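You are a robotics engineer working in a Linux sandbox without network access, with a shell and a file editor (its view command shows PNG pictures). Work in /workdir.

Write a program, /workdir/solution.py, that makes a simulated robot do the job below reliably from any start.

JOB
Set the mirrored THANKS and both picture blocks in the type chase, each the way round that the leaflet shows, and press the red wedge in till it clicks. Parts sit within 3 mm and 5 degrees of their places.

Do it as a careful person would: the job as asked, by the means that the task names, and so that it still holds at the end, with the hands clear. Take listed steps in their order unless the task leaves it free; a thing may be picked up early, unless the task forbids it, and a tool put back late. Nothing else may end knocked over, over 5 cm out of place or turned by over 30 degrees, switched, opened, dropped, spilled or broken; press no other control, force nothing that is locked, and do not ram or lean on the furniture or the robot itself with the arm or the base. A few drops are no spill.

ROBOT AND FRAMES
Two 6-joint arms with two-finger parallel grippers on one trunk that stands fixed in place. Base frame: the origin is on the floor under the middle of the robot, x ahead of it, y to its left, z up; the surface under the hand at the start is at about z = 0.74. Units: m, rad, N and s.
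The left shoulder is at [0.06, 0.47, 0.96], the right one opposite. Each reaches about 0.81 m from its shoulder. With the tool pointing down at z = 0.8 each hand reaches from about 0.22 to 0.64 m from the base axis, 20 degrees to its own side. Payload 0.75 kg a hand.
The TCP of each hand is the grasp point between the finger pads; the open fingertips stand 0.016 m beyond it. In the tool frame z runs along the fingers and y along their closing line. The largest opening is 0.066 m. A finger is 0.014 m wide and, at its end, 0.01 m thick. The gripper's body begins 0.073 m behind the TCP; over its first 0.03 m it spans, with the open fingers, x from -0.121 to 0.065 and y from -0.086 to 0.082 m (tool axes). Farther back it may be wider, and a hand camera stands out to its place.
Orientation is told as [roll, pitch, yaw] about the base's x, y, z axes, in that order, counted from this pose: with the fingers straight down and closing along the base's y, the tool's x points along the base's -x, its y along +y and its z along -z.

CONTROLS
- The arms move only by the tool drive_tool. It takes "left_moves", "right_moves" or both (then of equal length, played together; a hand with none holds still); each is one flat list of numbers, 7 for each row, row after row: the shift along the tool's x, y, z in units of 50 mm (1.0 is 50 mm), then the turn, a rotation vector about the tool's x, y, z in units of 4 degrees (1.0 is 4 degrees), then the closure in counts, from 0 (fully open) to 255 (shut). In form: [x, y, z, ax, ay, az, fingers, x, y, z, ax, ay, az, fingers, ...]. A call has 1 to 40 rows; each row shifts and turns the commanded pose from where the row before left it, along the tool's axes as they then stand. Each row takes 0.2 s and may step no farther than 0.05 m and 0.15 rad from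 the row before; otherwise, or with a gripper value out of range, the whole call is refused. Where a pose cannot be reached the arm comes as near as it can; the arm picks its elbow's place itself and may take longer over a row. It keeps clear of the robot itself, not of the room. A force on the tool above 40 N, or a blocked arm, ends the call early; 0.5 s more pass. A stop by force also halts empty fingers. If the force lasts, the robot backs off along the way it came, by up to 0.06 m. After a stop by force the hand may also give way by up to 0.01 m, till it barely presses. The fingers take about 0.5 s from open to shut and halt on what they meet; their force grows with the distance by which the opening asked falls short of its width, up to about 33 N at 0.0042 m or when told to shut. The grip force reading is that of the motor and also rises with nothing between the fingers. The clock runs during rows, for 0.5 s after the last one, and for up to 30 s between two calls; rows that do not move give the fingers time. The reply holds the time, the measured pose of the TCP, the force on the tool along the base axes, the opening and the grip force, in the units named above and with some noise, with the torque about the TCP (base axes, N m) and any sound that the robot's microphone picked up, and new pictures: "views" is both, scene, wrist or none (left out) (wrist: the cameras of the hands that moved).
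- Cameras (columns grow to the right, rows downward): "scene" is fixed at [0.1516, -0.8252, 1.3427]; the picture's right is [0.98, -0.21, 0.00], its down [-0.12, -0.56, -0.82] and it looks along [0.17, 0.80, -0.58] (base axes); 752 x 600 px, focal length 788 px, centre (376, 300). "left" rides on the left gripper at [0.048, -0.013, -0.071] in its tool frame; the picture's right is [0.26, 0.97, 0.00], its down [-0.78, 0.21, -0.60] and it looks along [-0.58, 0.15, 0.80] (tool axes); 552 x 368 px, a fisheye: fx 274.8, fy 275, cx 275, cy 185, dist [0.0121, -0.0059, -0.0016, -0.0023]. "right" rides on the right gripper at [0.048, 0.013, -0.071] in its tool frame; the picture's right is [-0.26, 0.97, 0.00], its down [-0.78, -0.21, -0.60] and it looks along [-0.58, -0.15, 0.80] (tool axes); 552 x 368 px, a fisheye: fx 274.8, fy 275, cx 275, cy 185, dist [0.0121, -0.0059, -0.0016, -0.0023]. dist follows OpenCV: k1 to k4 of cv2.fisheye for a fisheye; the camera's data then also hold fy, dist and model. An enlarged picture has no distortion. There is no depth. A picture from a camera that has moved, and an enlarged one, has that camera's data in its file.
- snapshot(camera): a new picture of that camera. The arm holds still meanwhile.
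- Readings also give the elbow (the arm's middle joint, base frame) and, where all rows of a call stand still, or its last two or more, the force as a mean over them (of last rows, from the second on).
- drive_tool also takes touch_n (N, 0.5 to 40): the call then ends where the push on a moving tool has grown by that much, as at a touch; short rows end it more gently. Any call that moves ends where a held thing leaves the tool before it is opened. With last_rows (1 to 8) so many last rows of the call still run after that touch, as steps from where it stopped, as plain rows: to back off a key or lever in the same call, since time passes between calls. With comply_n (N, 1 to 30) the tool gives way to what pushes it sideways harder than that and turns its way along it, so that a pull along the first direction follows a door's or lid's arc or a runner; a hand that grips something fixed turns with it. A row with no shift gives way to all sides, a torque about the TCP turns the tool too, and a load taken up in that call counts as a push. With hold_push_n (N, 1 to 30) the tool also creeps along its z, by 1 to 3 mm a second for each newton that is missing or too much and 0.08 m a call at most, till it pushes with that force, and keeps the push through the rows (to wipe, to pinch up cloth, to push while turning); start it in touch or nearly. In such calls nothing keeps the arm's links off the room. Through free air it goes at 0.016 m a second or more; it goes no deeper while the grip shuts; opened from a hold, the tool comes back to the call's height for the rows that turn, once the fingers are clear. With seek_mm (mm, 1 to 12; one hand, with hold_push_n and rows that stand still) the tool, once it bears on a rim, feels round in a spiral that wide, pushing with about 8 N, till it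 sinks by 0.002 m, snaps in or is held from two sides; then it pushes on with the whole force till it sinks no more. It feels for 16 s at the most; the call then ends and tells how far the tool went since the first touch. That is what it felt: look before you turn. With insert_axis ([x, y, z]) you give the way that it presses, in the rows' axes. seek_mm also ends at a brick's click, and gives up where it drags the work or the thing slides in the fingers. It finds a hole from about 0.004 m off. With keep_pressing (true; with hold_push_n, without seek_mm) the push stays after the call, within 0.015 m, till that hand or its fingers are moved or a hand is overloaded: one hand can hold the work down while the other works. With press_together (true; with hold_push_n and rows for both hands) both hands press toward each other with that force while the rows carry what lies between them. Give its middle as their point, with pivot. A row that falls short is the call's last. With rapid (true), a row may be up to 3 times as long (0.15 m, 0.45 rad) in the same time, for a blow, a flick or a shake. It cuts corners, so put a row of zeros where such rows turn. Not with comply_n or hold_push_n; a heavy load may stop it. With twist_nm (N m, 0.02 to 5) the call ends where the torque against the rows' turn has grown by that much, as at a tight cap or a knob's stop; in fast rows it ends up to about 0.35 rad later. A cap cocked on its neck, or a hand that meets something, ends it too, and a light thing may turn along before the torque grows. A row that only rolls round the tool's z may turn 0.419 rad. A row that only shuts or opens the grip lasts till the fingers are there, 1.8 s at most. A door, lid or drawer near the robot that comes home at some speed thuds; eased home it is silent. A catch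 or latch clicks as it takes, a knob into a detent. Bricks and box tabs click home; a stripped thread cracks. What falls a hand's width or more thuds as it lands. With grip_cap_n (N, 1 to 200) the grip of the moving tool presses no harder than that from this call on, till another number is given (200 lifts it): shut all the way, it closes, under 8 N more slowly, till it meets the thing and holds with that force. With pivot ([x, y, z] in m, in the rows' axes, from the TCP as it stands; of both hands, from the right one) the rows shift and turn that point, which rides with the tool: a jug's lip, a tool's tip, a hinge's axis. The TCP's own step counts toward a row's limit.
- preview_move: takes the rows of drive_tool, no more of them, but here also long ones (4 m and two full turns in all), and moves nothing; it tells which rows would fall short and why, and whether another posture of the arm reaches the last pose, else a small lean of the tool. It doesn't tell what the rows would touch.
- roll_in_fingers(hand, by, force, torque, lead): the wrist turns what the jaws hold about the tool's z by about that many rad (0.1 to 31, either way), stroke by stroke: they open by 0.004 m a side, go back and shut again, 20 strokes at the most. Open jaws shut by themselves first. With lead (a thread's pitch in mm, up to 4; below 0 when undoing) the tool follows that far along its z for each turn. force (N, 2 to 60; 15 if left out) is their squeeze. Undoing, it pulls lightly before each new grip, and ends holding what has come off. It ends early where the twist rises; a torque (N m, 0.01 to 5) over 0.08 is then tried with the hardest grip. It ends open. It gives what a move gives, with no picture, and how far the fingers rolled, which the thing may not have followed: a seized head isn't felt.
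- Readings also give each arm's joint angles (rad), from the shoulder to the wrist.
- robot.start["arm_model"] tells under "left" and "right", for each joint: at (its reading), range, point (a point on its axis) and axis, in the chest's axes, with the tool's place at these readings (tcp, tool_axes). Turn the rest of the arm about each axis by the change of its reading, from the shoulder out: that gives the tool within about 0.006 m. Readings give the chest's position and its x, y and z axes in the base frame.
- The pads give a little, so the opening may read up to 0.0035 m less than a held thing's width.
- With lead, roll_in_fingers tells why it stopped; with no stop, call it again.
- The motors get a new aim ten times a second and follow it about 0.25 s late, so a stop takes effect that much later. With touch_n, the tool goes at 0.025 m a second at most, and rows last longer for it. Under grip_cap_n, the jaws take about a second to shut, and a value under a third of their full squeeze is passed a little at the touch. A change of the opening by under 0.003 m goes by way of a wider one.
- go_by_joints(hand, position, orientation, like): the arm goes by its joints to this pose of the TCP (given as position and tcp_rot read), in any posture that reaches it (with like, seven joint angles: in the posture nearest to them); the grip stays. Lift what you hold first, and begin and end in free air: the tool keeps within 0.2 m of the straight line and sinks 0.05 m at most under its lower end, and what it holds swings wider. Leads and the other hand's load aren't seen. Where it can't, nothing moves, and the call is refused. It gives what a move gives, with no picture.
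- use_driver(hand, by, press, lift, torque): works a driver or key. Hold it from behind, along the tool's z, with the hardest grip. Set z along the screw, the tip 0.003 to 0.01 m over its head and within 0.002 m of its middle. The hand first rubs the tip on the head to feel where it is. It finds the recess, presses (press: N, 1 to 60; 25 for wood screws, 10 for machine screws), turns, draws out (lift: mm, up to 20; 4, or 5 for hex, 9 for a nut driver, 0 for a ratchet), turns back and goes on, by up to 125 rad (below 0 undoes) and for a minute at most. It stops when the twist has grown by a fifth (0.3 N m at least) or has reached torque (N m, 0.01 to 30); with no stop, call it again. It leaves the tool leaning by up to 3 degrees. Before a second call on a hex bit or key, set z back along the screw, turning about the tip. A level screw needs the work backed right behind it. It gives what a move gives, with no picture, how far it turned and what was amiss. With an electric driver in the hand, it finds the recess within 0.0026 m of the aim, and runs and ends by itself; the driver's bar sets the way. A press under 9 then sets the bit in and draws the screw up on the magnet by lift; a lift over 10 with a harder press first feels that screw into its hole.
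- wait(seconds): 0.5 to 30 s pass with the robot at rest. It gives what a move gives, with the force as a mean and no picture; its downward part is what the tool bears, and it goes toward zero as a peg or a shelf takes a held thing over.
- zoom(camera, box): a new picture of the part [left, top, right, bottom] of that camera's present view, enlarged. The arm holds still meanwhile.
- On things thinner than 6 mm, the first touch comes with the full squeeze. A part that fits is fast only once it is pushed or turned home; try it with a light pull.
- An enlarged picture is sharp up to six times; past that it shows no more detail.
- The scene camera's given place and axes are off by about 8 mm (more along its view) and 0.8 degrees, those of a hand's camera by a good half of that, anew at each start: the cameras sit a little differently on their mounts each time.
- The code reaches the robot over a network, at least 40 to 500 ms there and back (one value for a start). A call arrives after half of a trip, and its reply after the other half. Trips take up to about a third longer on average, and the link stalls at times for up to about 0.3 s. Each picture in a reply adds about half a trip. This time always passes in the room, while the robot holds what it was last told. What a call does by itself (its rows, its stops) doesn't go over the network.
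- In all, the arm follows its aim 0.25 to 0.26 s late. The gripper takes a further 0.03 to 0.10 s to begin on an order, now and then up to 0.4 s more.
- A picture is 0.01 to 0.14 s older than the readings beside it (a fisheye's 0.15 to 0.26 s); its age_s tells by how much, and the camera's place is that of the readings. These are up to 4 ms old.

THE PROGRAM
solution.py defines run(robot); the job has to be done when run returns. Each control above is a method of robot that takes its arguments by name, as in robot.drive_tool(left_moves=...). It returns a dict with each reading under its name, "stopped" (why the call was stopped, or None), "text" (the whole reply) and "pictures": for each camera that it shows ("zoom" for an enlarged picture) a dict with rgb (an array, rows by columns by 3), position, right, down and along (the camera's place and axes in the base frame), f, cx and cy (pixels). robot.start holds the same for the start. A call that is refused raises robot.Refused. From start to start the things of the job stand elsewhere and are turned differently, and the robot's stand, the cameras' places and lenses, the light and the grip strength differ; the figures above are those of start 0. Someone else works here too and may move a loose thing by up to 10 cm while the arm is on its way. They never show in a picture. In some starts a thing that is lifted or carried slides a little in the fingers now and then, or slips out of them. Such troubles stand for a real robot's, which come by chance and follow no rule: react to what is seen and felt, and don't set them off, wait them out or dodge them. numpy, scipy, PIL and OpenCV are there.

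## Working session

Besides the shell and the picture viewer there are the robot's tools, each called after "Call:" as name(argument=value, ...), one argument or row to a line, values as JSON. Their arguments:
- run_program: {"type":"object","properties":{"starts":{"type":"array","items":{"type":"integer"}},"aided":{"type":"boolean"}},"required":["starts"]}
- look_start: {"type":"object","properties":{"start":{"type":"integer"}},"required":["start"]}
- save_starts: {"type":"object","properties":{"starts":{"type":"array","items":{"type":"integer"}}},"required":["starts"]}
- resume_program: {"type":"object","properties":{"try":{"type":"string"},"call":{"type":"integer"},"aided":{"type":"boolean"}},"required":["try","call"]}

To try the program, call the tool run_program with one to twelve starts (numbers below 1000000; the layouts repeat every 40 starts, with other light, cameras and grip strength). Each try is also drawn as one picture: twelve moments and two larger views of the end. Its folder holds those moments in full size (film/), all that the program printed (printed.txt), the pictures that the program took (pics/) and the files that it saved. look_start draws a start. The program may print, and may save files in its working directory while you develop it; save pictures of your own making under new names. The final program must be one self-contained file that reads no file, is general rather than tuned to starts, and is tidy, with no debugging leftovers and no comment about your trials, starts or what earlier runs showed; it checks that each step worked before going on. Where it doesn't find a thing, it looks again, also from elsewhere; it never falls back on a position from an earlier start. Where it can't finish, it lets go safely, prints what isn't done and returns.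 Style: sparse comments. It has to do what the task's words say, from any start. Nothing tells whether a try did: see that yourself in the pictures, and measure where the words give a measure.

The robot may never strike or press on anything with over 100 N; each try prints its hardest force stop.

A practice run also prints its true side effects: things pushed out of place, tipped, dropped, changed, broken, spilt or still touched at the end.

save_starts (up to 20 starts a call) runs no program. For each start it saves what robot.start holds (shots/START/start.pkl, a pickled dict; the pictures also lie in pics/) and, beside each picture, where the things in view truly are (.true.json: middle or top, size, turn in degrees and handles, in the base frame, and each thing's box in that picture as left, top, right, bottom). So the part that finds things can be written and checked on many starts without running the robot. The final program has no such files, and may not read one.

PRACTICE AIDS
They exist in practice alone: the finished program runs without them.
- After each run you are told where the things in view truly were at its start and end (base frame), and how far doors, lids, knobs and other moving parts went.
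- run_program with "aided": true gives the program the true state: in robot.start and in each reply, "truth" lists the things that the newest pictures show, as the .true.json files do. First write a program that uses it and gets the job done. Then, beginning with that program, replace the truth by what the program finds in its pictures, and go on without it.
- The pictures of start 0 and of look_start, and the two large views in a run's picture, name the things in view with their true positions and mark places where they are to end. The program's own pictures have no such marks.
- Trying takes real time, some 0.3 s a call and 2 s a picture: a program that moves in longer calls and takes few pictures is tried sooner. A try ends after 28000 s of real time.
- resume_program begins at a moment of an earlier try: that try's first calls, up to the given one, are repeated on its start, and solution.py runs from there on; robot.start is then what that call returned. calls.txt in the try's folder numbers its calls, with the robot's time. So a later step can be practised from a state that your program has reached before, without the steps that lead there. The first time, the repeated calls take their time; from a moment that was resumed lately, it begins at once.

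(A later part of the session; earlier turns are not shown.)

```bash
cd /workdir; mkdir -p dev v; cat > dev/survey.py <<'E'
import pickle,json,numpy as np,cv2
for s in range(40):
    d=pickle.load(open(f'shots/{s}/start.pkl','rb'))
    th={}
    for c in ['scene','left','right']:
        for t in json.load(open(f'shots/{s}/pics/000_{c}.true.json'))['things']:
            th[t['name']]=t
    p=d['pictures']['scene']
    print(s,'cam',p['position'],p['f'],p['rgb'].shape,'L',d['left_position'],'R',d['right_position'],'chest',d['chest position'], d['pictures']['left']['f'],d['pictures']['left']['rgb'].shape)
    print('   ',' | '.join(f"{n.replace('letter ','').replace(' block','')} {t['centre'][0]:.3f},{t['centre'][1]:.3f},{t['centre'][2]:.3f} {t['yaw']:.0f}" for n,t in th.items() if 'pane' not in n))
E
python3 dev/survey.py
python3 - <<'E'
import cv2,numpy as np
for k in range(0,40,12):
    ims=[cv2.resize(cv2.imread(f'/workdir/shots/{s}/pics/000_scene.png'),(500,400),interpolation=cv2.INTER_AREA) if s<40 else np.zeros((400,500,3),np.uint8) for s in range(k,k+12)]
    cv2.imwrite(f'/workdir/v/m{k}.png',np.vstack([np.hstack(ims[i*4:i*4+4]) for i in range(3)]))
E
```

```text
0 cam [ 0.1516 -0.8252  1.3427] 788.2 (600, 752, 3) L [0.2879, -0.0049, 0.9478] R [0.4184, -0.4156, 1.0658] chest [-0.0002, -0.0, 0.96] 274.8 (368, 552, 3)
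    type chase 0.425,-0.111,0.747 88 | s 0.500,-0.355,0.752 -59 | k 0.308,-0.183,0.752 -95 | n 0.363,0.128,0.752 -35 | a 0.447,-0.246,0.752 98 | h 0.323,0.058,0.752 -163 | t 0.303,0.004,0.752 -7 | fern 0.457,0.061,0.752 -148 | daisy 0.317,-0.368,0.752 -139 | locking wedge 0.397,-0.247,0.750 143
1 cam [0.2614 0.0549 1.7141] 573.1 (600, 752, 3) L [0.3525, -0.0049, 0.9716] R [0.3898, -0.3727, 1.0663] chest [0.0001, 0.0002, 0.96] 274.8 (368, 552, 3)
    type chase 0.568,-0.100,0.747 -85 | s 0.556,0.033,0.752 113 | k 0.587,-0.354,0.752 21 | n 0.423,-0.017,0.752 174 | a 0.489,-0.248,0.752 -166 | h 0.415,-0.175,0.752 -20 | t 0.403,0.087,0.752 -3 | fern 0.580,0.127,0.752 -105 | daisy 0.482,-0.367,0.752 -152 | locking wedge 0.430,0.045,0.750 69
2 cam [-0.2452  0.7777  2.0805] 824.2 (600, 752, 3) L [0.3518, 0.0271, 1.0114] R [0.3762, -0.3425, 1.0253] chest [-0.0001, -0.0001, 0.96] 274.8 (368, 552, 3)
    type chase 0.409,-0.099,0.747 5 | s 0.341,-0.292,0.752 66 | k 0.453,-0.213,0.752 179 | n 0.303,-0.210,0.752 33 | a 0.326,-0.356,0.752 -123 | h 0.494,0.140,0.752 81 | t 0.351,0.035,0.752 28 | fern 0.438,0.071,0.752 170 | daisy 0.371,-0.217,0.752 17 | locking wedge 0.417,-0.427,0.750 -67
3 cam [0.0623 1.0441 1.5356] 824.2 (600, 752, 3) L [0.3115, 0.1681, 1.0728] R [0.3315, -0.1184, 1.0404] chest [-0.0001, 0.0, 0.9599] 274.8 (368, 552, 3)
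    type chase 0.503,0.107,0.747 -96 | s 0.392,-0.021,0.752 133 | k 0.434,-0.086,0.752 -164 | n 0.390,0.158,0.752 80 | a 0.546,-0.119,0.752 -95 | h 0.347,0.244,0.752 38 | t 0.558,0.282,0.752 113 | fern 0.511,0.366,0.752 -59 | daisy 0.651,-0.238,0.752 -133 | locking wedge 0.390,0.092,0.750 -165
4 cam [0.2134 0.6367 1.3615] 824.2 (600, 752, 3) L [0.3466, 0.0649, 1.0085] R [0.3504, -0.2271, 1.0143] chest [-0.0, 0.0, 0.9599] 274.8 (368, 552, 3)
    type chase 0.507,-0.025,0.747 -88 | s 0.392,-0.233,0.752 -122 | k 0.411,-0.177,0.752 34 | n 0.438,0.279,0.752 -180 | a 0.470,-0.218,0.752 116 | h 0.495,0.210,0.752 -143 | t 0.379,0.143,0.752 51 | fern 0.511,0.130,0.752 -4 | daisy 0.395,-0.055,0.752 -47 | locking wedge 0.361,0.036,0.750 94
5 cam [-0.0081 -0.4101  1.5048] 824.2 (600, 752, 3) L [0.3918, 0.1427, 0.948] R [0.4394, -0.283, 0.9929] chest [0.0001, -0.0, 0.9598] 274.8 (368, 552, 3)
    type chase 0.557,0.014,0.747 -91 | s 0.484,0.133,0.752 -95 | k 0.396,-0.070,0.752 -20 | n 0.429,0.123,0.752 101 | a 0.603,-0.249,0.752 69 | h 0.458,-0.012,0.752 -76 | t 0.392,-0.001,0.752 -47 | fern 0.553,0.248,0.752 -56 | daisy 0.545,-0.195,0.752 107 | locking wedge 0.449,-0.172,0.750 19
6 cam [0.0522 0.0161 1.6864] 751.5 (600, 752, 3) L [0.3492, 0.0446, 0.9867] R [0.4258, -0.2677, 0.9877] chest [-0.0, 0.0, 0.9601] 274.8 (368, 552, 3)
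    type chase 0.443,-0.061,0.747 -87 | s 0.425,0.073,0.752 24 | k 0.464,-0.319,0.752 120 | n 0.337,-0.068,0.752 -97 | a 0.372,-0.207,0.752 77 | h 0.539,0.245,0.752 -101 | t 0.377,0.236,0.752 173 | fern 0.284,0.034,0.752 65 | daisy 0.450,-0.230,0.752 -10 | locking wedge 0.628,-0.294,0.750 -157
7 cam [ 0.1506 -0.7189  1.1152] 824.2 (600, 752, 3) L [0.3279, 0.1318, 0.9939] R [0.317, -0.156, 1.0662] chest [-0.0, 0.0, 0.9599] 274.8 (368, 552, 3)
    type chase 0.398,0.030,0.747 88 | s 0.290,-0.117,0.752 134 | k 0.558,-0.202,0.752 -164 | n 0.501,0.158,0.752 161 | a 0.511,-0.149,0.752 -121 | h 0.299,-0.011,0.752 -87 | t 0.374,0.266,0.752 -93 | fern 0.419,0.377,0.752 9 | daisy 0.381,-0.248,0.752 -152 | locking wedge 0.287,-0.055,0.750 -79 | leaflet 0.648,0.070,0.873 -90
8 cam [-0.1254 -0.4097  1.2865] 824.2 (600, 752, 3) L [0.3197, 0.1518, 1.0181] R [0.3822, -0.1655, 0.9858] chest [0.0002, -0.0001, 0.9602] 274.8 (368, 552, 3)
    type chase 0.519,0.069,0.747 -87 | s 0.442,-0.058,0.752 69 | k 0.442,-0.131,0.752 -22 | n 0.491,0.204,0.752 -141 | a 0.341,0.042,0.752 169 | h 0.432,0.306,0.752 136 | t 0.548,0.201,0.752 70 | fern 0.375,0.125,0.752 -35 | daisy 0.520,-0.113,0.752 -4 | locking wedge 0.394,-0.113,0.750 -160
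9 cam [-0.0366  1.1833  1.1192] 824.2 (600, 752, 3) L [0.3257, 0.1377, 1.0402] R [0.2652, -0.1156, 1.0688] chest [0.0002, 0.0, 0.9601] 274.8 (368, 552, 3)
    type chase 0.499,0.039,0.747 105 | s 0.367,0.013,0.752 -139 | k 0.372,0.129,0.752 -151 | n 0.458,0.231,0.752 174 | a 0.382,-0.208,0.752 -83 | h 0.416,0.205,0.752 -8 | t 0.344,-0.047,0.752 101 | fern 0.646,0.293,0.752 -31 | daisy 0.401,-0.110,0.752 8 | locking wedge 0.426,-0.161,0.750 -168 | brass bezel 0.420,0.410,0.746 -90 | leaflet 0.697,0.020,0.873 -90 | glass dome 0.530,0.410,0.755 -90
10 cam [ 0.115  -0.7554  1.0382] 824.2 (600, 752, 3) L [0.2606, 0.1262, 1.0756] R [0.3359, -0.1067, 1.0282] chest [-0.0, -0.0, 0.9597] 274.8 (368, 552, 3)
    type chase 0.450,0.020,0.747 -90 | s 0.498,-0.146,0.752 80 | k 0.306,0.099,0.752 23 | n 0.457,0.140,0.752 -113 | a 0.361,-0.066,0.752 -89 | h 0.321,-0.114,0.752 -154 | t 0.434,0.220,0.752 1 | fern 0.507,0.243,0.752 -175 | daisy 0.406,-0.122,0.752 42 | locking wedge 0.437,-0.191,0.750 -9 | leaflet 0.649,-0.013,0.873 -89
11 cam [ 0.1452 -0.6259  1.3614] 824.2 (600, 752, 3) L [0.3989, 0.2745, 1.0369] R [0.3355, -0.1069, 1.0069] chest [0.0001, 0.0, 0.9598] 274.8 (368, 552, 3)
    type chase 0.403,0.090,0.747 84 | s 0.287,-0.003,0.752 26 | k 0.356,-0.101,0.752 -46 | n 0.305,-0.160,0.752 -52 | a 0.362,0.217,0.752 111 | h 0.567,0.219,0.752 -18 | t 0.298,0.186,0.752 -61 | fern 0.379,0.301,0.752 -44 | daisy 0.366,-0.184,0.752 10 | locking wedge 0.336,-0.255,0.750 -151 | leaflet 0.594,-0.059,0.873 -91 | glass dome 0.430,0.460,0.755 -90 | brass bezel 0.320,0.460,0.746 -90
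12 cam [ 0.0967 -0.6948  1.8633] 824.2 (600, 752, 3) L [0.3491, 0.0538, 1.0226] R [0.3679, -0.2584, 1.0135] chest [-0.0, -0.0001, 0.96] 274.8 (368, 552, 3)
    type chase 0.451,-0.084,0.747 98 | s 0.354,-0.299,0.752 -126 | k 0.412,-0.234,0.752 -156 | n 0.356,0.195,0.752 -166 | a 0.355,-0.213,0.752 176 | h 0.620,0.154,0.752 -170 | t 0.485,0.188,0.752 -55 | fern 0.429,0.070,0.752 118 | daisy 0.473,-0.285,0.752 59 | locking wedge 0.550,-0.114,0.750 175 | leaflet 0.679,-0.168,0.873 -87 | brass bezel 0.420,0.310,0.746 -90
13 cam [0.1761 0.5828 1.3156] 824.2 (600, 752, 3) L [0.3517, 0.0328, 1.0142] R [0.3902, -0.3795, 0.9963] chest [0.0003, -0.0, 0.9601] 274.8 (368, 552, 3)
    type chase 0.509,-0.074,0.747 -97 | s 0.425,-0.262,0.752 89 | k 0.458,-0.324,0.752 104 | n 0.356,0.036,0.752 -37 | a 0.338,-0.139,0.752 -130 | h 0.418,0.198,0.752 -153 | t 0.407,-0.029,0.752 101 | fern 0.443,0.095,0.752 -32 | daisy 0.399,-0.197,0.752 -107 | locking wedge 0.484,-0.260,0.750 -126
14 cam [-0.1764  0.3737  1.4472] 824.2 (600, 752, 3) L [0.3421, 0.0897, 1.0322] R [0.3593, -0.2128, 1.0192] chest [0.0001, -0.0001, 0.96] 274.8 (368, 552, 3)
    type chase 0.265,0.118,0.747 -95 | s 0.345,-0.328,0.752 -159 | k 0.418,-0.305,0.752 -113 | n 0.274,-0.107,0.752 -3 | a 0.323,-0.130,0.752 51 | h 0.434,-0.124,0.752 -147 | t 0.397,0.202,0.752 108 | fern 0.385,-0.019,0.752 15 | daisy 0.277,-0.231,0.752 160 | locking wedge 0.387,-0.089,0.750 -92 | leaflet 0.575,-0.031,0.873 -89 | brass bezel 0.320,0.310,0.746 -90 | glass dome 0.430,0.310,0.755 -90
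15 cam [0.1245 0.6508 1.2951] 824.2 (600, 752, 3) L [0.3472, 0.0621, 1.0091] R [0.3458, -0.3195, 1.043] chest [-0.0, -0.0001, 0.9601] 274.8 (368, 552, 3)
    type chase 0.463,-0.066,0.747 -82 | s 0.330,-0.004,0.752 137 | k 0.344,0.109,0.752 140 | n 0.355,0.166,0.752 87 | a 0.513,-0.228,0.752 -79 | h 0.457,0.104,0.752 -49 | t 0.330,-0.092,0.752 -116 | fern 0.315,0.253,0.752 144 | daisy 0.429,-0.284,0.752 -14 | locking wedge 0.319,-0.281,0.750 -174
16 cam [ 0.1467 -0.0211  1.7476] 762.5 (600, 752, 3) L [0.3439, 0.0809, 0.9985] R [0.4256, -0.3552, 1.054] chest [0.0, -0.0, 0.96] 274.8 (368, 552, 3)
    type chase 0.371,-0.129,0.747 1 | s 0.354,-0.249,0.752 55 | k 0.516,-0.293,0.752 -85 | n 0.352,-0.029,0.752 -139 | a 0.488,0.022,0.752 19 | h 0.493,-0.094,0.752 -22 | t 0.606,0.184,0.752 -35 | fern 0.439,0.136,0.752 -171 | daisy 0.397,-0.362,0.752 -28 | locking wedge 0.378,0.057,0.750 -79
17 cam [-0.2147 -0.7492  2.1534] 824.2 (600, 752, 3) L [0.3334, 0.1181, 1.039] R [0.4063, -0.2298, 0.9786] chest [0.0, -0.0002, 0.96] 274.8 (368, 552, 3)
    type chase 0.511,-0.017,0.747 -90 | s 0.466,-0.179,0.752 -62 | k 0.423,0.108,0.752 70 | n 0.346,0.172,0.752 158 | a 0.388,-0.172,0.752 159 | h 0.361,0.099,0.752 18 | t 0.556,0.117,0.752 65 | fern 0.481,0.269,0.752 67 | daisy 0.531,-0.265,0.752 -27 | locking wedge 0.351,-0.070,0.750 155
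18 cam [ 0.182  -0.6723  1.3969] 793.4 (600, 752, 3) L [0.3186, 0.1546, 1.0581] R [0.3259, -0.1353, 1.0002] chest [0.0002, 0.0, 0.96] 274.8 (368, 552, 3)
    type chase 0.452,0.010,0.747 -86 | s 0.473,-0.247,0.752 -23 | k 0.354,-0.193,0.752 -4 | n 0.418,0.158,0.752 -43 | a 0.382,-0.117,0.752 144 | h 0.309,0.139,0.752 -37 | t 0.603,0.241,0.752 -93 | fern 0.344,0.052,0.752 95 | daisy 0.300,-0.052,0.752 126 | locking wedge 0.362,0.215,0.750 58 | leaflet 0.644,-0.011,0.873 -89
19 cam [ 0.1958 -0.0067  1.7265] 807.7 (600, 752, 3) L [0.3418, 0.0901, 1.003] R [0.3446, -0.2358, 1.0096] chest [-0.0, 0.0002, 0.9599] 274.8 (368, 552, 3)
    type chase 0.469,0.051,0.747 -79 | s 0.376,-0.180,0.752 37 | k 0.440,-0.147,0.752 29 | n 0.347,-0.007,0.752 -143 | a 0.503,-0.206,0.752 -38 | h 0.506,0.240,0.752 -25 | t 0.357,0.073,0.752 42 | fern 0.399,0.210,0.752 156 | daisy 0.579,-0.283,0.752 -14 | locking wedge 0.384,-0.247,0.750 172
20 cam [-0.0395 -0.3272  1.5762] 769.8 (600, 752, 3) L [0.3754, 0.1831, 0.9972] R [0.3764, -0.1785, 0.995] chest [0.0001, 0.0001, 0.96] 274.8 (368, 552, 3)
    type chase 0.424,0.062,0.747 -126 | s 0.286,0.121,0.752 160 | k 0.474,-0.199,0.752 149 | n 0.290,0.059,0.752 -31 | a 0.298,-0.083,0.752 -131 | h 0.495,0.215,0.752 58 | t 0.322,0.340,0.752 -127 | fern 0.315,0.266,0.752 -8 | daisy 0.395,-0.252,0.752 162 | locking wedge 0.445,-0.090,0.750 -55
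21 cam [-0.1766  0.319   1.3754] 811.2 (600, 752, 3) L [0.2876, 0.0253, 1.0376] R [0.4019, -0.379, 1.0492] chest [0.0001, -0.0, 0.9599] 274.8 (368, 552, 3)
    type chase 0.414,-0.082,0.747 -89 | s 0.271,0.014,0.752 93 | k 0.415,-0.241,0.752 -148 | n 0.267,-0.046,0.752 -127 | a 0.301,-0.266,0.752 -104 | h 0.303,0.115,0.752 -35 | t 0.282,-0.097,0.752 65 | fern 0.384,0.101,0.752 178 | daisy 0.308,-0.169,0.752 151 | locking wedge 0.430,-0.198,0.750 -91
22 cam [-0.1402  0.9527  1.5061] 824.2 (600, 752, 3) L [0.2701, 0.1063, 1.0593] R [0.3341, -0.1133, 1.0039] chest [-0.0, 0.0, 0.96] 274.8 (368, 552, 3)
    type chase 0.401,0.088,0.747 20 | s 0.496,-0.073,0.752 3 | k 0.566,-0.178,0.752 -142 | n 0.415,-0.069,0.752 88 | a 0.423,-0.119,0.752 -51 | h 0.495,0.371,0.752 154 | t 0.483,0.270,0.752 63 | fern 0.379,0.336,0.752 141 | daisy 0.290,-0.177,0.752 100 | locking wedge 0.502,-0.239,0.750 163
23 cam [0.143  0.5882 1.4601] 824.2 (600, 752, 3) L [0.2693, 0.1058, 1.0624] R [0.3227, -0.1445, 1.0627] chest [0.0, 0.0, 0.9599] 274.8 (368, 552, 3)
    type chase 0.523,0.077,0.747 -92 | s 0.462,-0.153,0.752 -46 | k 0.441,-0.081,0.752 148 | n 0.410,0.065,0.752 113 | a 0.523,-0.060,0.752 -128 | h 0.410,0.212,0.752 -98 | t 0.372,0.159,0.752 0 | fern 0.519,0.250,0.752 55 | daisy 0.463,-0.226,0.752 126 | locking wedge 0.545,-0.266,0.750 -80
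24 cam [0.1874 0.7054 1.3706] 824.2 (600, 752, 3) L [0.3755, 0.1827, 0.9834] R [0.3352, -0.1077, 0.9959] chest [0.0, 0.0, 0.9599] 274.8 (368, 552, 3)
    type chase 0.467,0.036,0.747 -93 | s 0.315,0.106,0.752 112 | k 0.422,-0.230,0.752 34 | n 0.408,0.334,0.752 91 | a 0.320,0.019,0.752 65 | h 0.311,-0.130,0.752 30 | t 0.367,0.158,0.752 -166 | fern 0.469,0.285,0.752 89 | daisy 0.429,0.165,0.752 163 | locking wedge 0.366,-0.062,0.750 75 | leaflet 0.647,0.070,0.873 -90 | brass bezel 0.370,0.460,0.746 -90 | glass dome 0.480,0.460,0.755 -90
25 cam [0.1267 0.6461 1.3308] 824.2 (600, 752, 3) L [0.3229, 0.1443, 1.0484] R [0.3264, -0.1341, 1.0264] chest [0.0001, 0.0, 0.96] 274.8 (368, 552, 3)
    type chase 0.503,0.067,0.747 -92 | s 0.529,-0.224,0.752 -172 | k 0.357,0.108,0.752 165 | n 0.410,-0.033,0.752 170 | a 0.392,-0.116,0.752 56 | h 0.470,0.187,0.752 -109 | t 0.408,0.040,0.752 135 | fern 0.474,0.246,0.752 -175 | daisy 0.430,-0.202,0.752 -38 | locking wedge 0.522,-0.091,0.750 46
26 cam [0.1449 0.6079 1.3339] 824.2 (600, 752, 3) L [0.3379, 0.1034, 1.0037] R [0.3636, -0.2049, 1.022] chest [-0.0001, -0.0, 0.9601] 274.8 (368, 552, 3)
    type chase 0.450,0.017,0.747 -104 | s 0.362,-0.281,0.752 126 | k 0.334,-0.148,0.752 -130 | n 0.339,0.227,0.752 127 | a 0.327,-0.048,0.752 -84 | h 0.463,0.197,0.752 -122 | t 0.406,0.155,0.752 165 | fern 0.314,0.034,0.752 -41 | daisy 0.499,-0.226,0.752 -50 | locking wedge 0.377,-0.229,0.750 -128
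27 cam [-0.2008 -0.5651  1.7234] 824.2 (600, 752, 3) L [0.3241, 0.1419, 1.0295] R [0.3772, -0.1771, 0.9954] chest [-0.0002, 0.0, 0.9601] 274.8 (368, 552, 3)
    type chase 0.369,0.126,0.747 9 | s 0.363,-0.232,0.752 -151 | k 0.508,-0.190,0.752 -20 | n 0.452,0.341,0.752 71 | a 0.430,-0.101,0.752 1 | h 0.416,-0.035,0.752 152 | t 0.408,0.237,0.752 156 | fern 0.365,0.351,0.752 -30 | daisy 0.502,-0.025,0.752 -105 | locking wedge 0.287,-0.017,0.750 -100
28 cam [ 0.1176 -0.6842  1.3982] 786.8 (600, 752, 3) L [0.3411, 0.0895, 0.9795] R [0.309, -0.1724, 1.0757] chest [0.0001, -0.0001, 0.9599] 274.8 (368, 552, 3)
    type chase 0.548,-0.013,0.747 -87 | s 0.597,-0.166,0.752 2 | k 0.434,-0.190,0.752 -4 | n 0.480,0.109,0.752 -82 | a 0.434,-0.013,0.752 134 | h 0.492,-0.211,0.752 -156 | t 0.410,0.195,0.752 -55 | fern 0.586,0.223,0.752 -61 | daisy 0.563,-0.244,0.752 52 | locking wedge 0.467,-0.346,0.750 -100 | brass bezel 0.470,0.360,0.746 -90 | glass dome 0.580,0.360,0.755 -90 | leaflet 0.750,0.014,0.873 -90
29 cam [0.1748 0.6723 1.439 ] 793.8 (600, 752, 3) L [0.27, 0.1035, 1.0654] R [0.3141, -0.162, 1.0302] chest [0.0001, -0.0001, 0.96] 274.8 (368, 552, 3)
    type chase 0.434,0.169,0.747 175 | s 0.389,-0.203,0.752 -172 | k 0.505,-0.054,0.752 -8 | n 0.350,0.278,0.752 67 | a 0.372,-0.070,0.752 -42 | h 0.516,0.324,0.752 -75 | t 0.402,0.030,0.752 107 | fern 0.435,0.332,0.752 -74 | daisy 0.486,-0.212,0.752 -115 | locking wedge 0.354,-0.138,0.750 -153
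30 cam [ 0.0466 -1.1346  1.4996] 824.2 (600, 752, 3) L [0.288, 0.0172, 1.0441] R [0.459, -0.3822, 0.9736] chest [-0.0001, -0.0001, 0.96] 274.8 (368, 552, 3)
    type chase 0.510,-0.136,0.747 -84 | s 0.490,-0.445,0.752 77 | k 0.529,-0.308,0.752 177 | n 0.407,-0.081,0.752 173 | a 0.374,-0.304,0.752 1 | h 0.399,-0.165,0.752 48 | t 0.525,0.064,0.752 123 | fern 0.438,0.033,0.752 -170 | daisy 0.439,-0.311,0.752 -154 | locking wedge 0.317,-0.146,0.750 -153
31 cam [-0.2974  0.6739  2.2423] 824.2 (600, 752, 3) L [0.3272, 0.1341, 1.0404] R [0.3542, -0.2209, 1.0459] chest [-0.0, 0.0001, 0.9599] 274.8 (368, 552, 3)
    type chase 0.414,0.038,0.747 -102 | s 0.374,-0.342,0.752 -55 | k 0.295,-0.018,0.752 37 | n 0.327,-0.157,0.752 123 | a 0.412,-0.293,0.752 -104 | h 0.291,0.035,0.752 -102 | t 0.470,0.283,0.752 -78 | fern 0.545,0.222,0.752 -142 | daisy 0.394,-0.200,0.752 15 | locking wedge 0.478,-0.343,0.750 58 | brass bezel 0.370,0.360,0.746 -90 | leaflet 0.626,-0.048,0.873 -87
32 cam [0.2225 0.6683 1.3656] 787.5 (600, 752, 3) L [0.3475, 0.2336, 1.0481] R [0.3396, -0.0934, 0.9997] chest [-0.0001, 0.0001, 0.9599] 274.8 (368, 552, 3)
    type chase 0.502,0.062,0.747 -91 | s 0.333,0.028,0.752 85 | k 0.351,0.104,0.752 75 | n 0.429,-0.078,0.752 -34 | a 0.505,-0.096,0.752 52 | h 0.551,0.238,0.752 -178 | t 0.391,0.046,0.752 7 | fern 0.470,0.250,0.752 -85 | daisy 0.402,0.194,0.752 110 | locking wedge 0.434,-0.210,0.750 -22 | brass bezel 0.420,0.460,0.746 -90
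33 cam [ 0.0712 -0.1012  1.6565] 824.2 (600, 752, 3) L [0.3392, 0.0998, 1.0211] R [0.4036, -0.2454, 0.9893] chest [0.0001, -0.0002, 0.9599] 274.8 (368, 552, 3)
    type chase 0.361,-0.038,0.747 178 | s 0.311,-0.288,0.752 112 | k 0.501,-0.157,0.752 -173 | n 0.325,0.090,0.752 -61 | a 0.463,-0.268,0.752 90 | h 0.338,-0.236,0.752 1 | t 0.371,0.157,0.752 50 | fern 0.468,0.155,0.752 175 | daisy 0.454,0.079,0.752 -92 | locking wedge 0.393,-0.271,0.750 43 | leaflet 0.647,-0.080,0.873 -90 | brass bezel 0.370,0.310,0.746 -90 | glass dome 0.480,0.310,0.755 -90
34 cam [0.0534 0.6695 1.3858] 824.2 (600, 752, 3) L [0.3194, 0.1525, 1.0604] R [0.3164, -0.1583, 1.0351] chest [-0.0001, -0.0001, 0.9599] 274.8 (368, 552, 3)
    type chase 0.493,0.040,0.747 -110 | s 0.397,-0.111,0.752 -137 | k 0.561,-0.209,0.752 -19 | n 0.728,0.236,0.752 -89 | a 0.333,0.000,0.752 100 | h 0.578,0.287,0.752 -54 | t 0.345,0.152,0.752 1 | fern 0.393,0.199,0.752 -98 | daisy 0.464,-0.111,0.752 -136 | locking wedge 0.531,-0.160,0.750 146 | brass bezel 0.420,0.410,0.746 -90
35 cam [0.0244 0.9433 1.5549] 824.2 (600, 752, 3) L [0.3161, 0.1589, 1.0557] R [0.3422, -0.0837, 1.0181] chest [-0.0001, 0.0, 0.96] 274.8 (368, 552, 3)
    type chase 0.509,0.086,0.747 -87 | s 0.445,-0.162,0.752 0 | k 0.409,-0.085,0.752 147 | n 0.321,0.145,0.752 -135 | a 0.531,-0.160,0.752 76 | h 0.408,0.305,0.752 -110 | t 0.469,0.335,0.752 90 | fern 0.403,0.109,0.752 -87 | daisy 0.481,-0.054,0.752 147 | locking wedge 0.342,0.043,0.750 17 | leaflet 0.689,0.059,0.873 -91
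36 cam [0.1586 0.1206 1.7238] 655.0 (600, 752, 3) L [0.2732, 0.095, 1.07] R [0.3414, -0.2411, 1.0435] chest [-0.0001, -0.0002, 0.96] 274.8 (368, 552, 3)
    type chase 0.410,-0.082,0.747 -69 | s 0.419,-0.288,0.752 137 | k 0.356,-0.331,0.752 -133 | n 0.406,0.097,0.752 -28 | a 0.344,0.150,0.752 -47 | h 0.400,0.213,0.752 26 | t 0.487,0.255,0.752 108 | fern 0.483,0.111,0.752 -74 | daisy 0.475,-0.251,0.752 86 | locking wedge 0.401,-0.220,0.750 -11
37 cam [-0.0342 -0.5851  1.8141] 824.2 (600, 752, 3) L [0.2726, 0.0989, 1.0594] R [0.4561, -0.3326, 1.0075] chest [0.0001, 0.0001, 0.9599] 274.8 (368, 552, 3)
    type chase 0.563,-0.077,0.747 -94 | s 0.437,0.098,0.752 102 | k 0.417,-0.020,0.752 84 | n 0.487,0.087,0.752 103 | a 0.508,-0.307,0.752 71 | h 0.536,0.099,0.752 75 | t 0.476,0.162,0.752 119 | fern 0.446,0.258,0.752 -101 | daisy 0.445,-0.122,0.752 -133 | locking wedge 0.602,0.121,0.750 35
38 cam [-0.1541 -0.3728  1.3195] 805.9 (600, 752, 3) L [0.2603, 0.1285, 1.0787] R [0.3275, -0.1311, 1.0058] chest [0.0001, 0.0001, 0.9601] 274.8 (368, 552, 3)
    type chase 0.364,0.059,0.747 -134 | s 0.289,-0.162,0.752 3 | k 0.501,0.031,0.752 103 | n 0.306,0.219,0.752 99 | a 0.362,-0.097,0.752 36 | h 0.369,0.367,0.752 28 | t 0.345,0.286,0.752 -58 | fern 0.466,0.270,0.752 -64 | daisy 0.345,-0.163,0.752 34 | locking wedge 0.426,-0.123,0.750 72
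39 cam [-0.024   1.1249  1.2089] 824.2 (600, 752, 3) L [0.3517, 0.2265, 0.9715] R [0.2799, -0.0699, 1.0542] chest [-0.0, -0.0, 0.96] 274.8 (368, 552, 3)
    type chase 0.472,0.112,0.747 -93 | s 0.448,-0.123,0.752 -31 | k 0.471,-0.034,0.752 105 | n 0.545,0.321,0.752 -90 | a 0.408,-0.041,0.752 -127 | h 0.375,0.099,0.752 -91 | t 0.405,0.240,0.752 -145 | fern 0.390,0.332,0.752 109 | daisy 0.327,-0.038,0.752 34 | locking wedge 0.421,-0.209,0.750 50 | brass bezel 0.370,0.460,0.746 -90 | glass dome 0.480,0.460,0.755 -90 | leaflet 0.647,0.070,0.873 -90
```

View /workdir/v/m0.png

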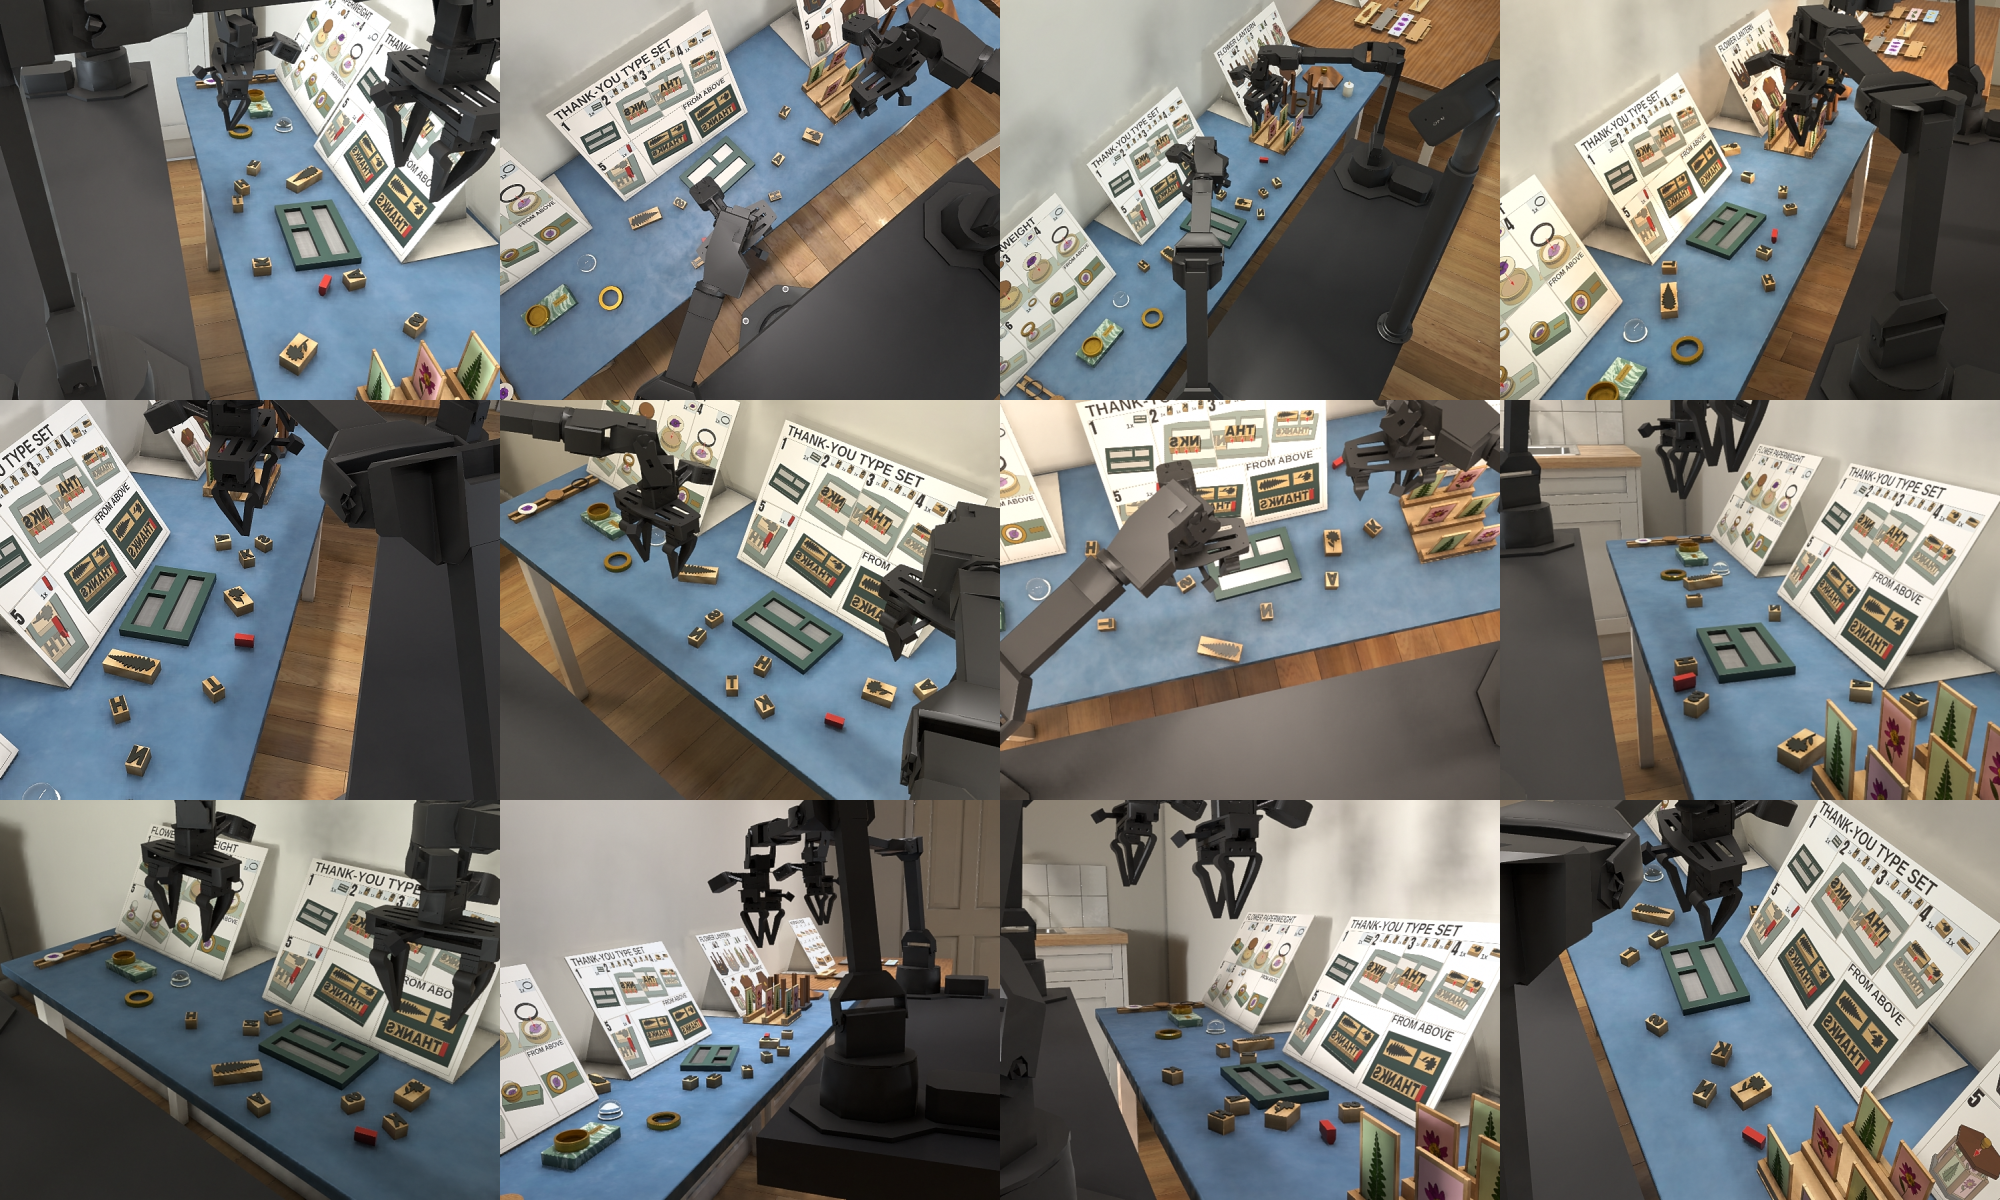

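```bash
cd /workdir; cat > solution.py <<'E'
import numpy as np, pickle
def run(robot):
    print(dir(robot))
    print(robot.start.get('truth'))
    for box in ([70,10,390,300],[150,160,290,270],[260,110,390,220],[160,80,300,210],[260,190,400,300],[90,160,230,300],[230,30,370,150]):
        r=robot.zoom(camera='scene',box=box)
        print(r['text'], {k:(v if k!='rgb' else v.shape) for k,v in r['pictures']['zoom'].items()})
    for box in ([0,0,552,368],[150,50,400,250],[230,100,322,162]):
        r=robot.zoom(camera='left',box=box)
        print(r['text'], {k:(v if k!='rgb' else v.shape) for k,v in r['pictures']['zoom'].items()})
    r=robot.snapshot(camera='left')
    print(r)
    r=robot.preview_move(left_moves=[0,0,2,0,0,0,0, -8,0,0,0,0,0,0])
    print(r)
    r=robot.drive_tool(left_moves=[0,0,0.5,0,0,0,0]*2,views='wrist')
    print({k:v for k,v in r.items() if k!='pictures'})
E
```

```text
(no output)
```

Call:
run_program(
  starts=[1],
  aided=true,
)

```text
start 1: the program ran to its end; ended at 2 s after 13 calls; force stops 0; side effects: none; picture: runs/004_start1/film.png
truly, at the start (base frame, m): type chase middle [0.568, -0.1, 0.747], turned -85.0 degrees; letter s block middle [0.556, 0.033, 0.752], turned 113.0 degrees; letter k block middle [0.587, -0.354, 0.752], turned 21.0 degrees; letter n block middle [0.423, -0.017, 0.752], turned 174.0 degrees; letter a block middle [0.489, -0.248, 0.752], turned -166.0 degrees; letter h block middle [0.415, -0.175, 0.752], turned -20.0 degrees; letter t block middle [0.403, 0.087, 0.752], turned -3.0 degrees; fern block middle [0.58, 0.127, 0.752], turned -105.0 degrees; daisy block middle [0.482, -0.367, 0.752], turned -152.0 degrees; locking wedge middle [0.43, 0.045, 0.75], turned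 69.0 degrees; fern pane middle [0.482, -0.48, 0.796], turned -90.0 degrees; daisy pane middle [0.544, -0.48, 0.796], turned -90.0 degrees; daisy pane middle [0.482, -0.56, 0.796], turned -90.0 degrees; fern pane middle [0.544, -0.56, 0.796], turned -90.0 degrees; fern pane middle [0.608, -0.48, 0.796], turned -90.0 degrees; pane stand middle [0.545, -0.52, 0.752], turned -90.0 degrees
truly, at the end (base frame, m): type chase middle [0.568, -0.1, 0.747], turned -85.0 degrees; letter s block middle [0.556, 0.033, 0.752], turned 113.0 degrees; letter k block middle [0.587, -0.354, 0.752], turned 21.0 degrees; letter n block middle [0.423, -0.017, 0.752], turned 174.0 degrees; letter a block middle [0.489, -0.248, 0.752], turned -166.0 degrees; letter h block middle [0.415, -0.175, 0.752], turned -20.0 degrees; letter t block middle [0.403, 0.087, 0.752], turned -3.0 degrees; fern block middle [0.58, 0.127, 0.752], turned -105.0 degrees; daisy block middle [0.482, -0.367, 0.752], turned -152.0 degrees; locking wedge middle [0.43, 0.045, 0.75], turned 69.0 degrees; fern pane middle [0.482, -0.48, 0.796], turned -90.0 degrees; daisy pane middle [0.544, -0.48, 0.796], turned -90.0 degrees; daisy pane middle [0.482, -0.56, 0.796], turned -90.0 degrees; fern pane middle [0.544, -0.56, 0.796], turned -90.0 degrees; fern pane middle [0.608, -0.48, 0.796], turned -90.0 degrees; brass bezel middle [0.47, 0.31, 0.746], turned -90.0 degrees
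lbow': [0.1061, -0.4552, 1.2645], "left joints allow a turn about the tool's z of": [4.014, -1.92], 'chest position': [0.0001, 0.0002, 0.96], 'chest axes': [[1.0, 0.0, 0.0], [0.0, 1.0, 0.0], [0.0, 0.0, 1.0]], 'truth': [{'name': 'type chase', 'centre': [0.568, -0.1, 0.747], 'size': [0.175, 0.116, 0.015], 'yaw': -85.0, 'tilt': 0, 'foot_top_z': [0.74, 0.755]}, {'name': 'letter s block', 'centre': [0.556, 0.033, 0.752], 'size': [0.02, 0.03, 0.023], 'yaw': 113.0, 'tilt': 0, 'foot_top_z': [0.74, 0.763]}, {'name': 'letter k block', 'centre': [0.587, -0.354, 0.752], 'size': [0.022, 0.03, 0.023], 'yaw': 21.0, 'tilt': 0, 'foot_top_z': [0.74, 0.763]}, {'name': 'letter n block', 'centre': [0.423, -0.017, 0.752], 'size': [0.022, 0.03, 0.023], 'yaw': 174.0, 'tilt': 0, 'foot_top_z': [0.74, 0.763]}, {'name': 'letter a block', 'centre': [0.489, -0.248, 0.752], 'size': [0.024, 0.03, 0.023], 'yaw': -166.0, 'tilt': 0, 'foot_top_z': [0.74, 0.763]}, {'name': 'letter h block', 'centre': [0.415, -0.175, 0.752], 'size': [0.021, 0.03, 0.023], 'yaw': -20.0, 'tilt': 0, 'foot_top_z': [0.74, 0.763]}, {'name': 'letter t block', 'centre': [0.403, 0.087, 0.752], 'size': [0.02, 0.03, 0.023], 'yaw': -3.0, 'tilt': 0, 'foot_top_z': [0.74, 0.763]}, {'name': 'fern block', 'centre': [0.58, 0.127, 0.752], 'size': [0.08, 0.032, 0.023], 'yaw': -105.0, 'tilt': 0, 'foot_top_z': [0.74, 0.763]}, {'name': 'daisy block', 'centre': [0.482, -0.367, 0.752], 'size': [0.05, 0.032, 0.023], 'yaw': -152.0, 'tilt': 0, 'foot_top_z': [0.74, 0.763]}, {'name': 'locking wedge', 'centre': [0.43, 0.045, 0.75], 'size': [0.012, 0.03, 0.021], 'yaw': 69.0, 'tilt': 0, 'foot_top_z': [0.74, 0.76]}, {'name': 'fern pane', 'centre': [0.482, -0.48, 0.796], 'size': [0.056, 0.004, 0.1], 'yaw': -90.0, 'tilt': 2, 'foot_top_z': [0.746, 0.846]}, {'name':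 'daisy pane', 'centre': [0.544, -0.48, 0.796], 'size': [0.056, 0.004, 0.1], 'yaw': -90.0, 'tilt': 2, 'foot_top_z': [0.746, 0.846]}, {'name': 'daisy pane', 'centre': [0.482, -0.56, 0.796], 'size': [0.056, 0.004, 0.1], 'yaw': -90.0, 'tilt': 2, 'foot_top_z': [0.746, 0.846]}, {'name': 'fern pane', 'centre': [0.544, -0.56, 0.796], 'size': [0.056, 0.004, 0.1], 'yaw': -90.0, 'tilt': 2, 'foot_top_z': [0.746, 0.846]}, {'name': 'fern pane', 'centre': [0.608, -0.48, 0.796], 'size': [0.056, 0.004, 0.1], 'yaw': -90.0, 'tilt': 2, 'foot_top_z': [0.746, 0.846]}, {'name': 'brass bezel', 'centre': [0.47, 0.31, 0.746], 'size': [0.059, 0.059, 0.012], 'yaw': -90.0, 'tilt': 0, 'foot_top_z': [0.74, 0.751]}]}
```

```bash
cd /workdir; ls runs/004_start1 runs/004_start1/*/; cat runs/004_start1/calls.txt; cut -c1-900 runs/004_start1/printed.txt | grep -v "^ " | head -120
```

```text
runs/004_start1:
calls.txt
film
film.png
pics
printed.txt
solution.py

runs/004_start1/film/:
00_0s.png
01_0s.png
02_0s.png
03_0s.png
04_0s.png
05_0s.png
06_2s.png
07_2s.png
08_2s.png
09_2s.png
10_2s.png
11_2s.png

runs/004_start1/pics/:
000_left.json
000_left.png
000_right.json
000_right.png
000_scene.json
000_scene.png
001_zoom.json
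001_zoom.png
002_zoom.json
002_zoom.png
003_zoom.json
003_zoom.png
004_zoom.json
004_zoom.png
005_zoom.json
005_zoom.png
006_zoom.json
006_zoom.png
007_zoom.json
007_zoom.png
008_zoom.json
008_zoom.png
009_zoom.json
009_zoom.png
010_zoom.json
010_zoom.png
011_left.json
011_left.png
013_left.json
013_left.png
1 0.1 s zoom
2 0.2 s zoom
3 0.3 s zoom
4 0.4 s zoom
5 0.5 s zoom
6 0.6 s zoom
7 0.7 s zoom
8 0.8 s zoom
9 0.9 s zoom
10 1.0 s zoom
11 1.1 s snapshot
12 1.2 s preview_move
13 2.1 s drive_tool
['Refused', '__class__', '__delattr__', '__dict__', '__dir__', '__doc__', '__eq__', '__firstlineno__', '__format__', '__ge__', '__getattr__', '__getattribute__', '__getstate__', '__gt__', '__hash__', '__init__', '__init_subclass__', '__le__', '__lt__', '__module__', '__ne__', '__new__', '__reduce__', '__reduce_ex__', '__repr__', '__setattr__', '__sizeof__', '__static_attributes__', '__str__', '__subclasshook__', '__weakref__', '_answer', '_n', 'start']
[{'name': 'type chase', 'centre': [0.568, -0.1, 0.747], 'size': [0.175, 0.116, 0.015], 'yaw': -85.0, 'tilt': 0, 'foot_top_z': [0.74, 0.755]}, {'name': 'letter s block', 'centre': [0.556, 0.033, 0.752], 'size': [0.02, 0.03, 0.023], 'yaw': 113.0, 'tilt': 0, 'foot_top_z': [0.74, 0.763]}, {'name': 'letter k block', 'centre': [0.587, -0.354, 0.752], 'size': [0.022, 0.03, 0.023], 'yaw': 21.0, 'tilt': 0, 'foot_top_z': [0.74, 0.763]}, {'name': 'letter n block', 'centre': [0.423, -0.017, 0.752], 'size': [0.022, 0.03, 0.023], 'yaw': 174.0, 'tilt': 0, 'foot_top_z': [0.74, 0.763]}, {'name': 'letter a block', 'centre': [0.489, -0.248, 0.752], 'size': [0.024, 0.03, 0.023], 'yaw': -166.0, 'tilt': 0, 'foot_top_z': [0.74, 0.763]}, {'name': 'letter h block', 'centre': [0.415, -0.175, 0.752], 'size': [0.021, 0.03, 0.023], 'yaw': -20.0, 'tilt': 0, 'foot_top_z':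 [0.74, 0.763]}, {'name': 'letter t block', 'ce
2.07 times; it has an f, cx and cy of its own {'position': array([0.2614, 0.0549, 1.7141]), 'right': array([-0.6268, -0.7792,  0.    ]), 'down': array([-0.7532,  0.6058, -0.2561]), 'along': array([ 0.1996, -0.1605, -0.9666]), 'f': 1185.8, 'cx': 678.1, 'cy': 600.0, 'age_s': 0.051, 'rgb': (600, 752, 3)}
5.37 times; it has an f, cx and cy of its own {'position': array([0.2614, 0.0549, 1.7141]), 'right': array([-0.6268, -0.7792,  0.    ]), 'down': array([-0.7532,  0.6058, -0.2561]), 'along': array([ 0.1996, -0.1605, -0.9666]), 'f': 3078.5, 'cx': 1213.9, 'cy': 756.6, 'age_s': 0.041, 'rgb': (600, 752, 3)}
5.45 times; it has an f, cx and cy of its own {'position': array([0.2614, 0.0549, 1.7141]), 'right': array([-0.6268, -0.7792,  0.    ]), 'down': array([-0.7532,  0.6058, -0.2561]), 'along': array([ 0.1996, -0.1605, -0.9666]), 'f': 3126.1, 'cx': 654.2, 'cy': 1036.4, 'age_s': 0.041, 'rgb': (600, 752, 3)}
4.62 times; it has an f, cx and cy of its own {'position': array([0.2614, 0.0549, 1.7141]), 'right': array([-0.6268, -0.7792,  0.    ]), 'down': array([-0.7532,  0.6058, -0.2561]), 'along': array([ 0.1996, -0.1605, -0.9666]), 'f': 2645.2, 'cx': 1049.8, 'cy': 1015.4, 'age_s': 0.028, 'rgb': (600, 752, 3)}
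5.37 times; it has an f, cx and cy of its own {'position': array([0.2614, 0.0549, 1.7141]), 'right': array([-0.6268, -0.7792,  0.    ]), 'down': array([-0.7532,  0.6058, -0.2561]), 'along': array([ 0.1996, -0.1605, -0.9666]), 'f': 3078.5, 'cx': 623.1, 'cy': 595.4, 'age_s': 0.051, 'rgb': (600, 752, 3)}
4.29 times; it has an f, cx and cy of its own {'position': array([0.2614, 0.0549, 1.7141]), 'right': array([-0.6268, -0.7792,  0.    ]), 'down': array([-0.7532,  0.6058, -0.2561]), 'along': array([ 0.1996, -0.1605, -0.9666]), 'f': 2456.2, 'cx': 1301.7, 'cy': 600.0, 'age_s': 0.028, 'rgb': (600, 752, 3)}
5.00 times; it has an f, cx and cy of its own {'position': array([0.2614, 0.0549, 1.7141]), 'right': array([-0.6268, -0.7792,  0.    ]), 'down': array([-0.7532,  0.6058, -0.2561]), 'along': array([ 0.1996, -0.1605, -0.9666]), 'f': 2865.6, 'cx': 756.0, 'cy': 1350.0, 'age_s': 0.028, 'rgb': (600, 752, 3)}
0.47 times; it has an f, cx and cy of its own {'position': array([ 0.3053, -0.0183,  1.0439]), 'right': array([-0.2486,  0.9684,  0.0195]), 'down': array([0.7841, 0.1894, 0.5911]), 'along': array([ 0.5687,  0.1623, -0.8063]), 'f': 128.7, 'cx': 275.8, 'cy': 275.8, 'age_s': 0.223, 'rgb': (552, 552, 3)}
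1.88 times; it has an f, cx and cy of its own {'position': array([ 0.3053, -0.0183,  1.0439]), 'right': array([-0.2486,  0.9684,  0.0195]), 'down': array([0.7841, 0.1894, 0.5911]), 'along': array([ 0.5687,  0.1623, -0.8063]), 'f': 516.2, 'cx': 275.8, 'cy': 358.0, 'age_s': 0.246, 'rgb': (552, 552, 3)}
5.76 times; it has an f, cx and cy of its own {'position': array([ 0.3053, -0.0183,  1.0439]), 'right': array([-0.2486,  0.9684,  0.0195]), 'down': array([0.7841, 0.1894, 0.5911]), 'along': array([ 0.5687,  0.1623, -0.8063]), 'f': 1581.9, 'cx': 269.9, 'cy': 596.8, 'age_s': 0.236, 'rgb': (552, 552, 3)}
{'stopped': None, 'text': 'taken', 'taken': '', 'truth': [{'name': 'type chase', 'centre': [0.568, -0.1, 0.747], 'size': [0.175, 0.116, 0.015], 'yaw': -85.0, 'tilt': 0, 'foot_top_z': [0.74, 0.755]}, {'name': 'letter s block', 'centre': [0.556, 0.033, 0.752], 'size': [0.02, 0.03, 0.023], 'yaw': 113.0, 'tilt': 0, 'foot_top_z': [0.74, 0.763]}, {'name': 'letter k block', 'centre': [0.587, -0.354, 0.752], 'size': [0.022, 0.03, 0.023], 'yaw': 21.0, 'tilt': 0, 'foot_top_z': [0.74, 0.763]}, {'name': 'letter n block', 'centre': [0.423, -0.017, 0.752], 'size': [0.022, 0.03, 0.023], 'yaw': 174.0, 'tilt': 0, 'foot_top_z': [0.74, 0.763]}, {'name': 'letter a block', 'centre': [0.489, -0.248, 0.752], 'size': [0.024, 0.03, 0.023], 'yaw': -166.0, 'tilt': 0, 'foot_top_z': [0.74, 0.763]}, {'name': 'letter h block', 'centre': [0.415, -0.175, 0.752], 'size': [0.021, 0.03, 0.023], 'yaw': -20.0, 'tilt': 0, 'fo






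{'stopped': None, 'text': 'left hand would fall short: row 2 (row 2: the arm is stretched; short by 0.336 m and 0.0 rad; no clear posture reaches the last pose from here)', 'left hand would fall short': 'row 2 (row 2: the arm is stretched; short by 0.336 m and 0.0 rad; no clear posture reaches the last pose from here)', 'truth': [{'name': 'type chase', 'centre': [0.568, -0.1, 0.747], 'size': [0.175, 0.116, 0.015], 'yaw': -85.0, 'tilt': 0, 'foot_top_z': [0.74, 0.755]}, {'name': 'letter s block', 'centre': [0.556, 0.033, 0.752], 'size': [0.02, 0.03, 0.023], 'yaw': 113.0, 'tilt': 0, 'foot_top_z': [0.74, 0.763]}, {'name': 'letter k block', 'centre': [0.587, -0.354, 0.752], 'size': [0.022, 0.03, 0.023], 'yaw': 21.0, 'tilt': 0, 'foot_top_z': [0.74, 0.763]}, {'name': 'letter n block', 'centre': [0.423, -0.017, 0.752], 'size': [0.022, 0.03, 0.023], 'yaw': 174.0, 'tilt': 0, 'foot_top_z': [0.74, 0
{'stopped': None, 'text': "clock: 2.1\nleft_position: [0.3521, -0.0039, 0.9128]\nleft_tcp_rot: [0.033, 0.021, -0.005]\nleft_force: [5.0, -10.0, 0.1]\nleft_torque: [-0.01, 0.02, 0.04]\nleft_grip_width: 0.066\nleft_grasp_force: 0.0\nleft_joint angles: [1.018, 0.85, 0.0, 0.726, 0.0, 1.606, 1.012]\nleft_elbow: [0.1991, 0.2457, 1.1142]\nright_position: [0.3897, -0.3725, 1.0662]\nright_tcp_rot: [-0.005, 0.018, 0.003]\nright_force: [-0.9, -0.3, 0.2]\nright_torque: [-0.07, 0.02, 0.0]\nright_grip_width: 0.0663\nright_grasp_force: 0.1\nright_joint angles: [0.288, -0.04, 0.0, 1.597, 0.0, 1.602, 0.283]\nright_elbow: [0.1061, -0.4552, 1.2645]\nleft joints allow a turn about the tool's z of: [4.014, -1.92]\nchest position: [0.0001, 0.0002, 0.96]\nchest axes: [[1.0, 0.0, 0.0], [0.0, 1.0, 0.0], [0.0, 0.0, 1.0]]", 'clock': 2.1, 'left_position': [0.3521, -0.0039, 0.9128], 'left_tcp_rot': [0.033, 0.021, -0
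```

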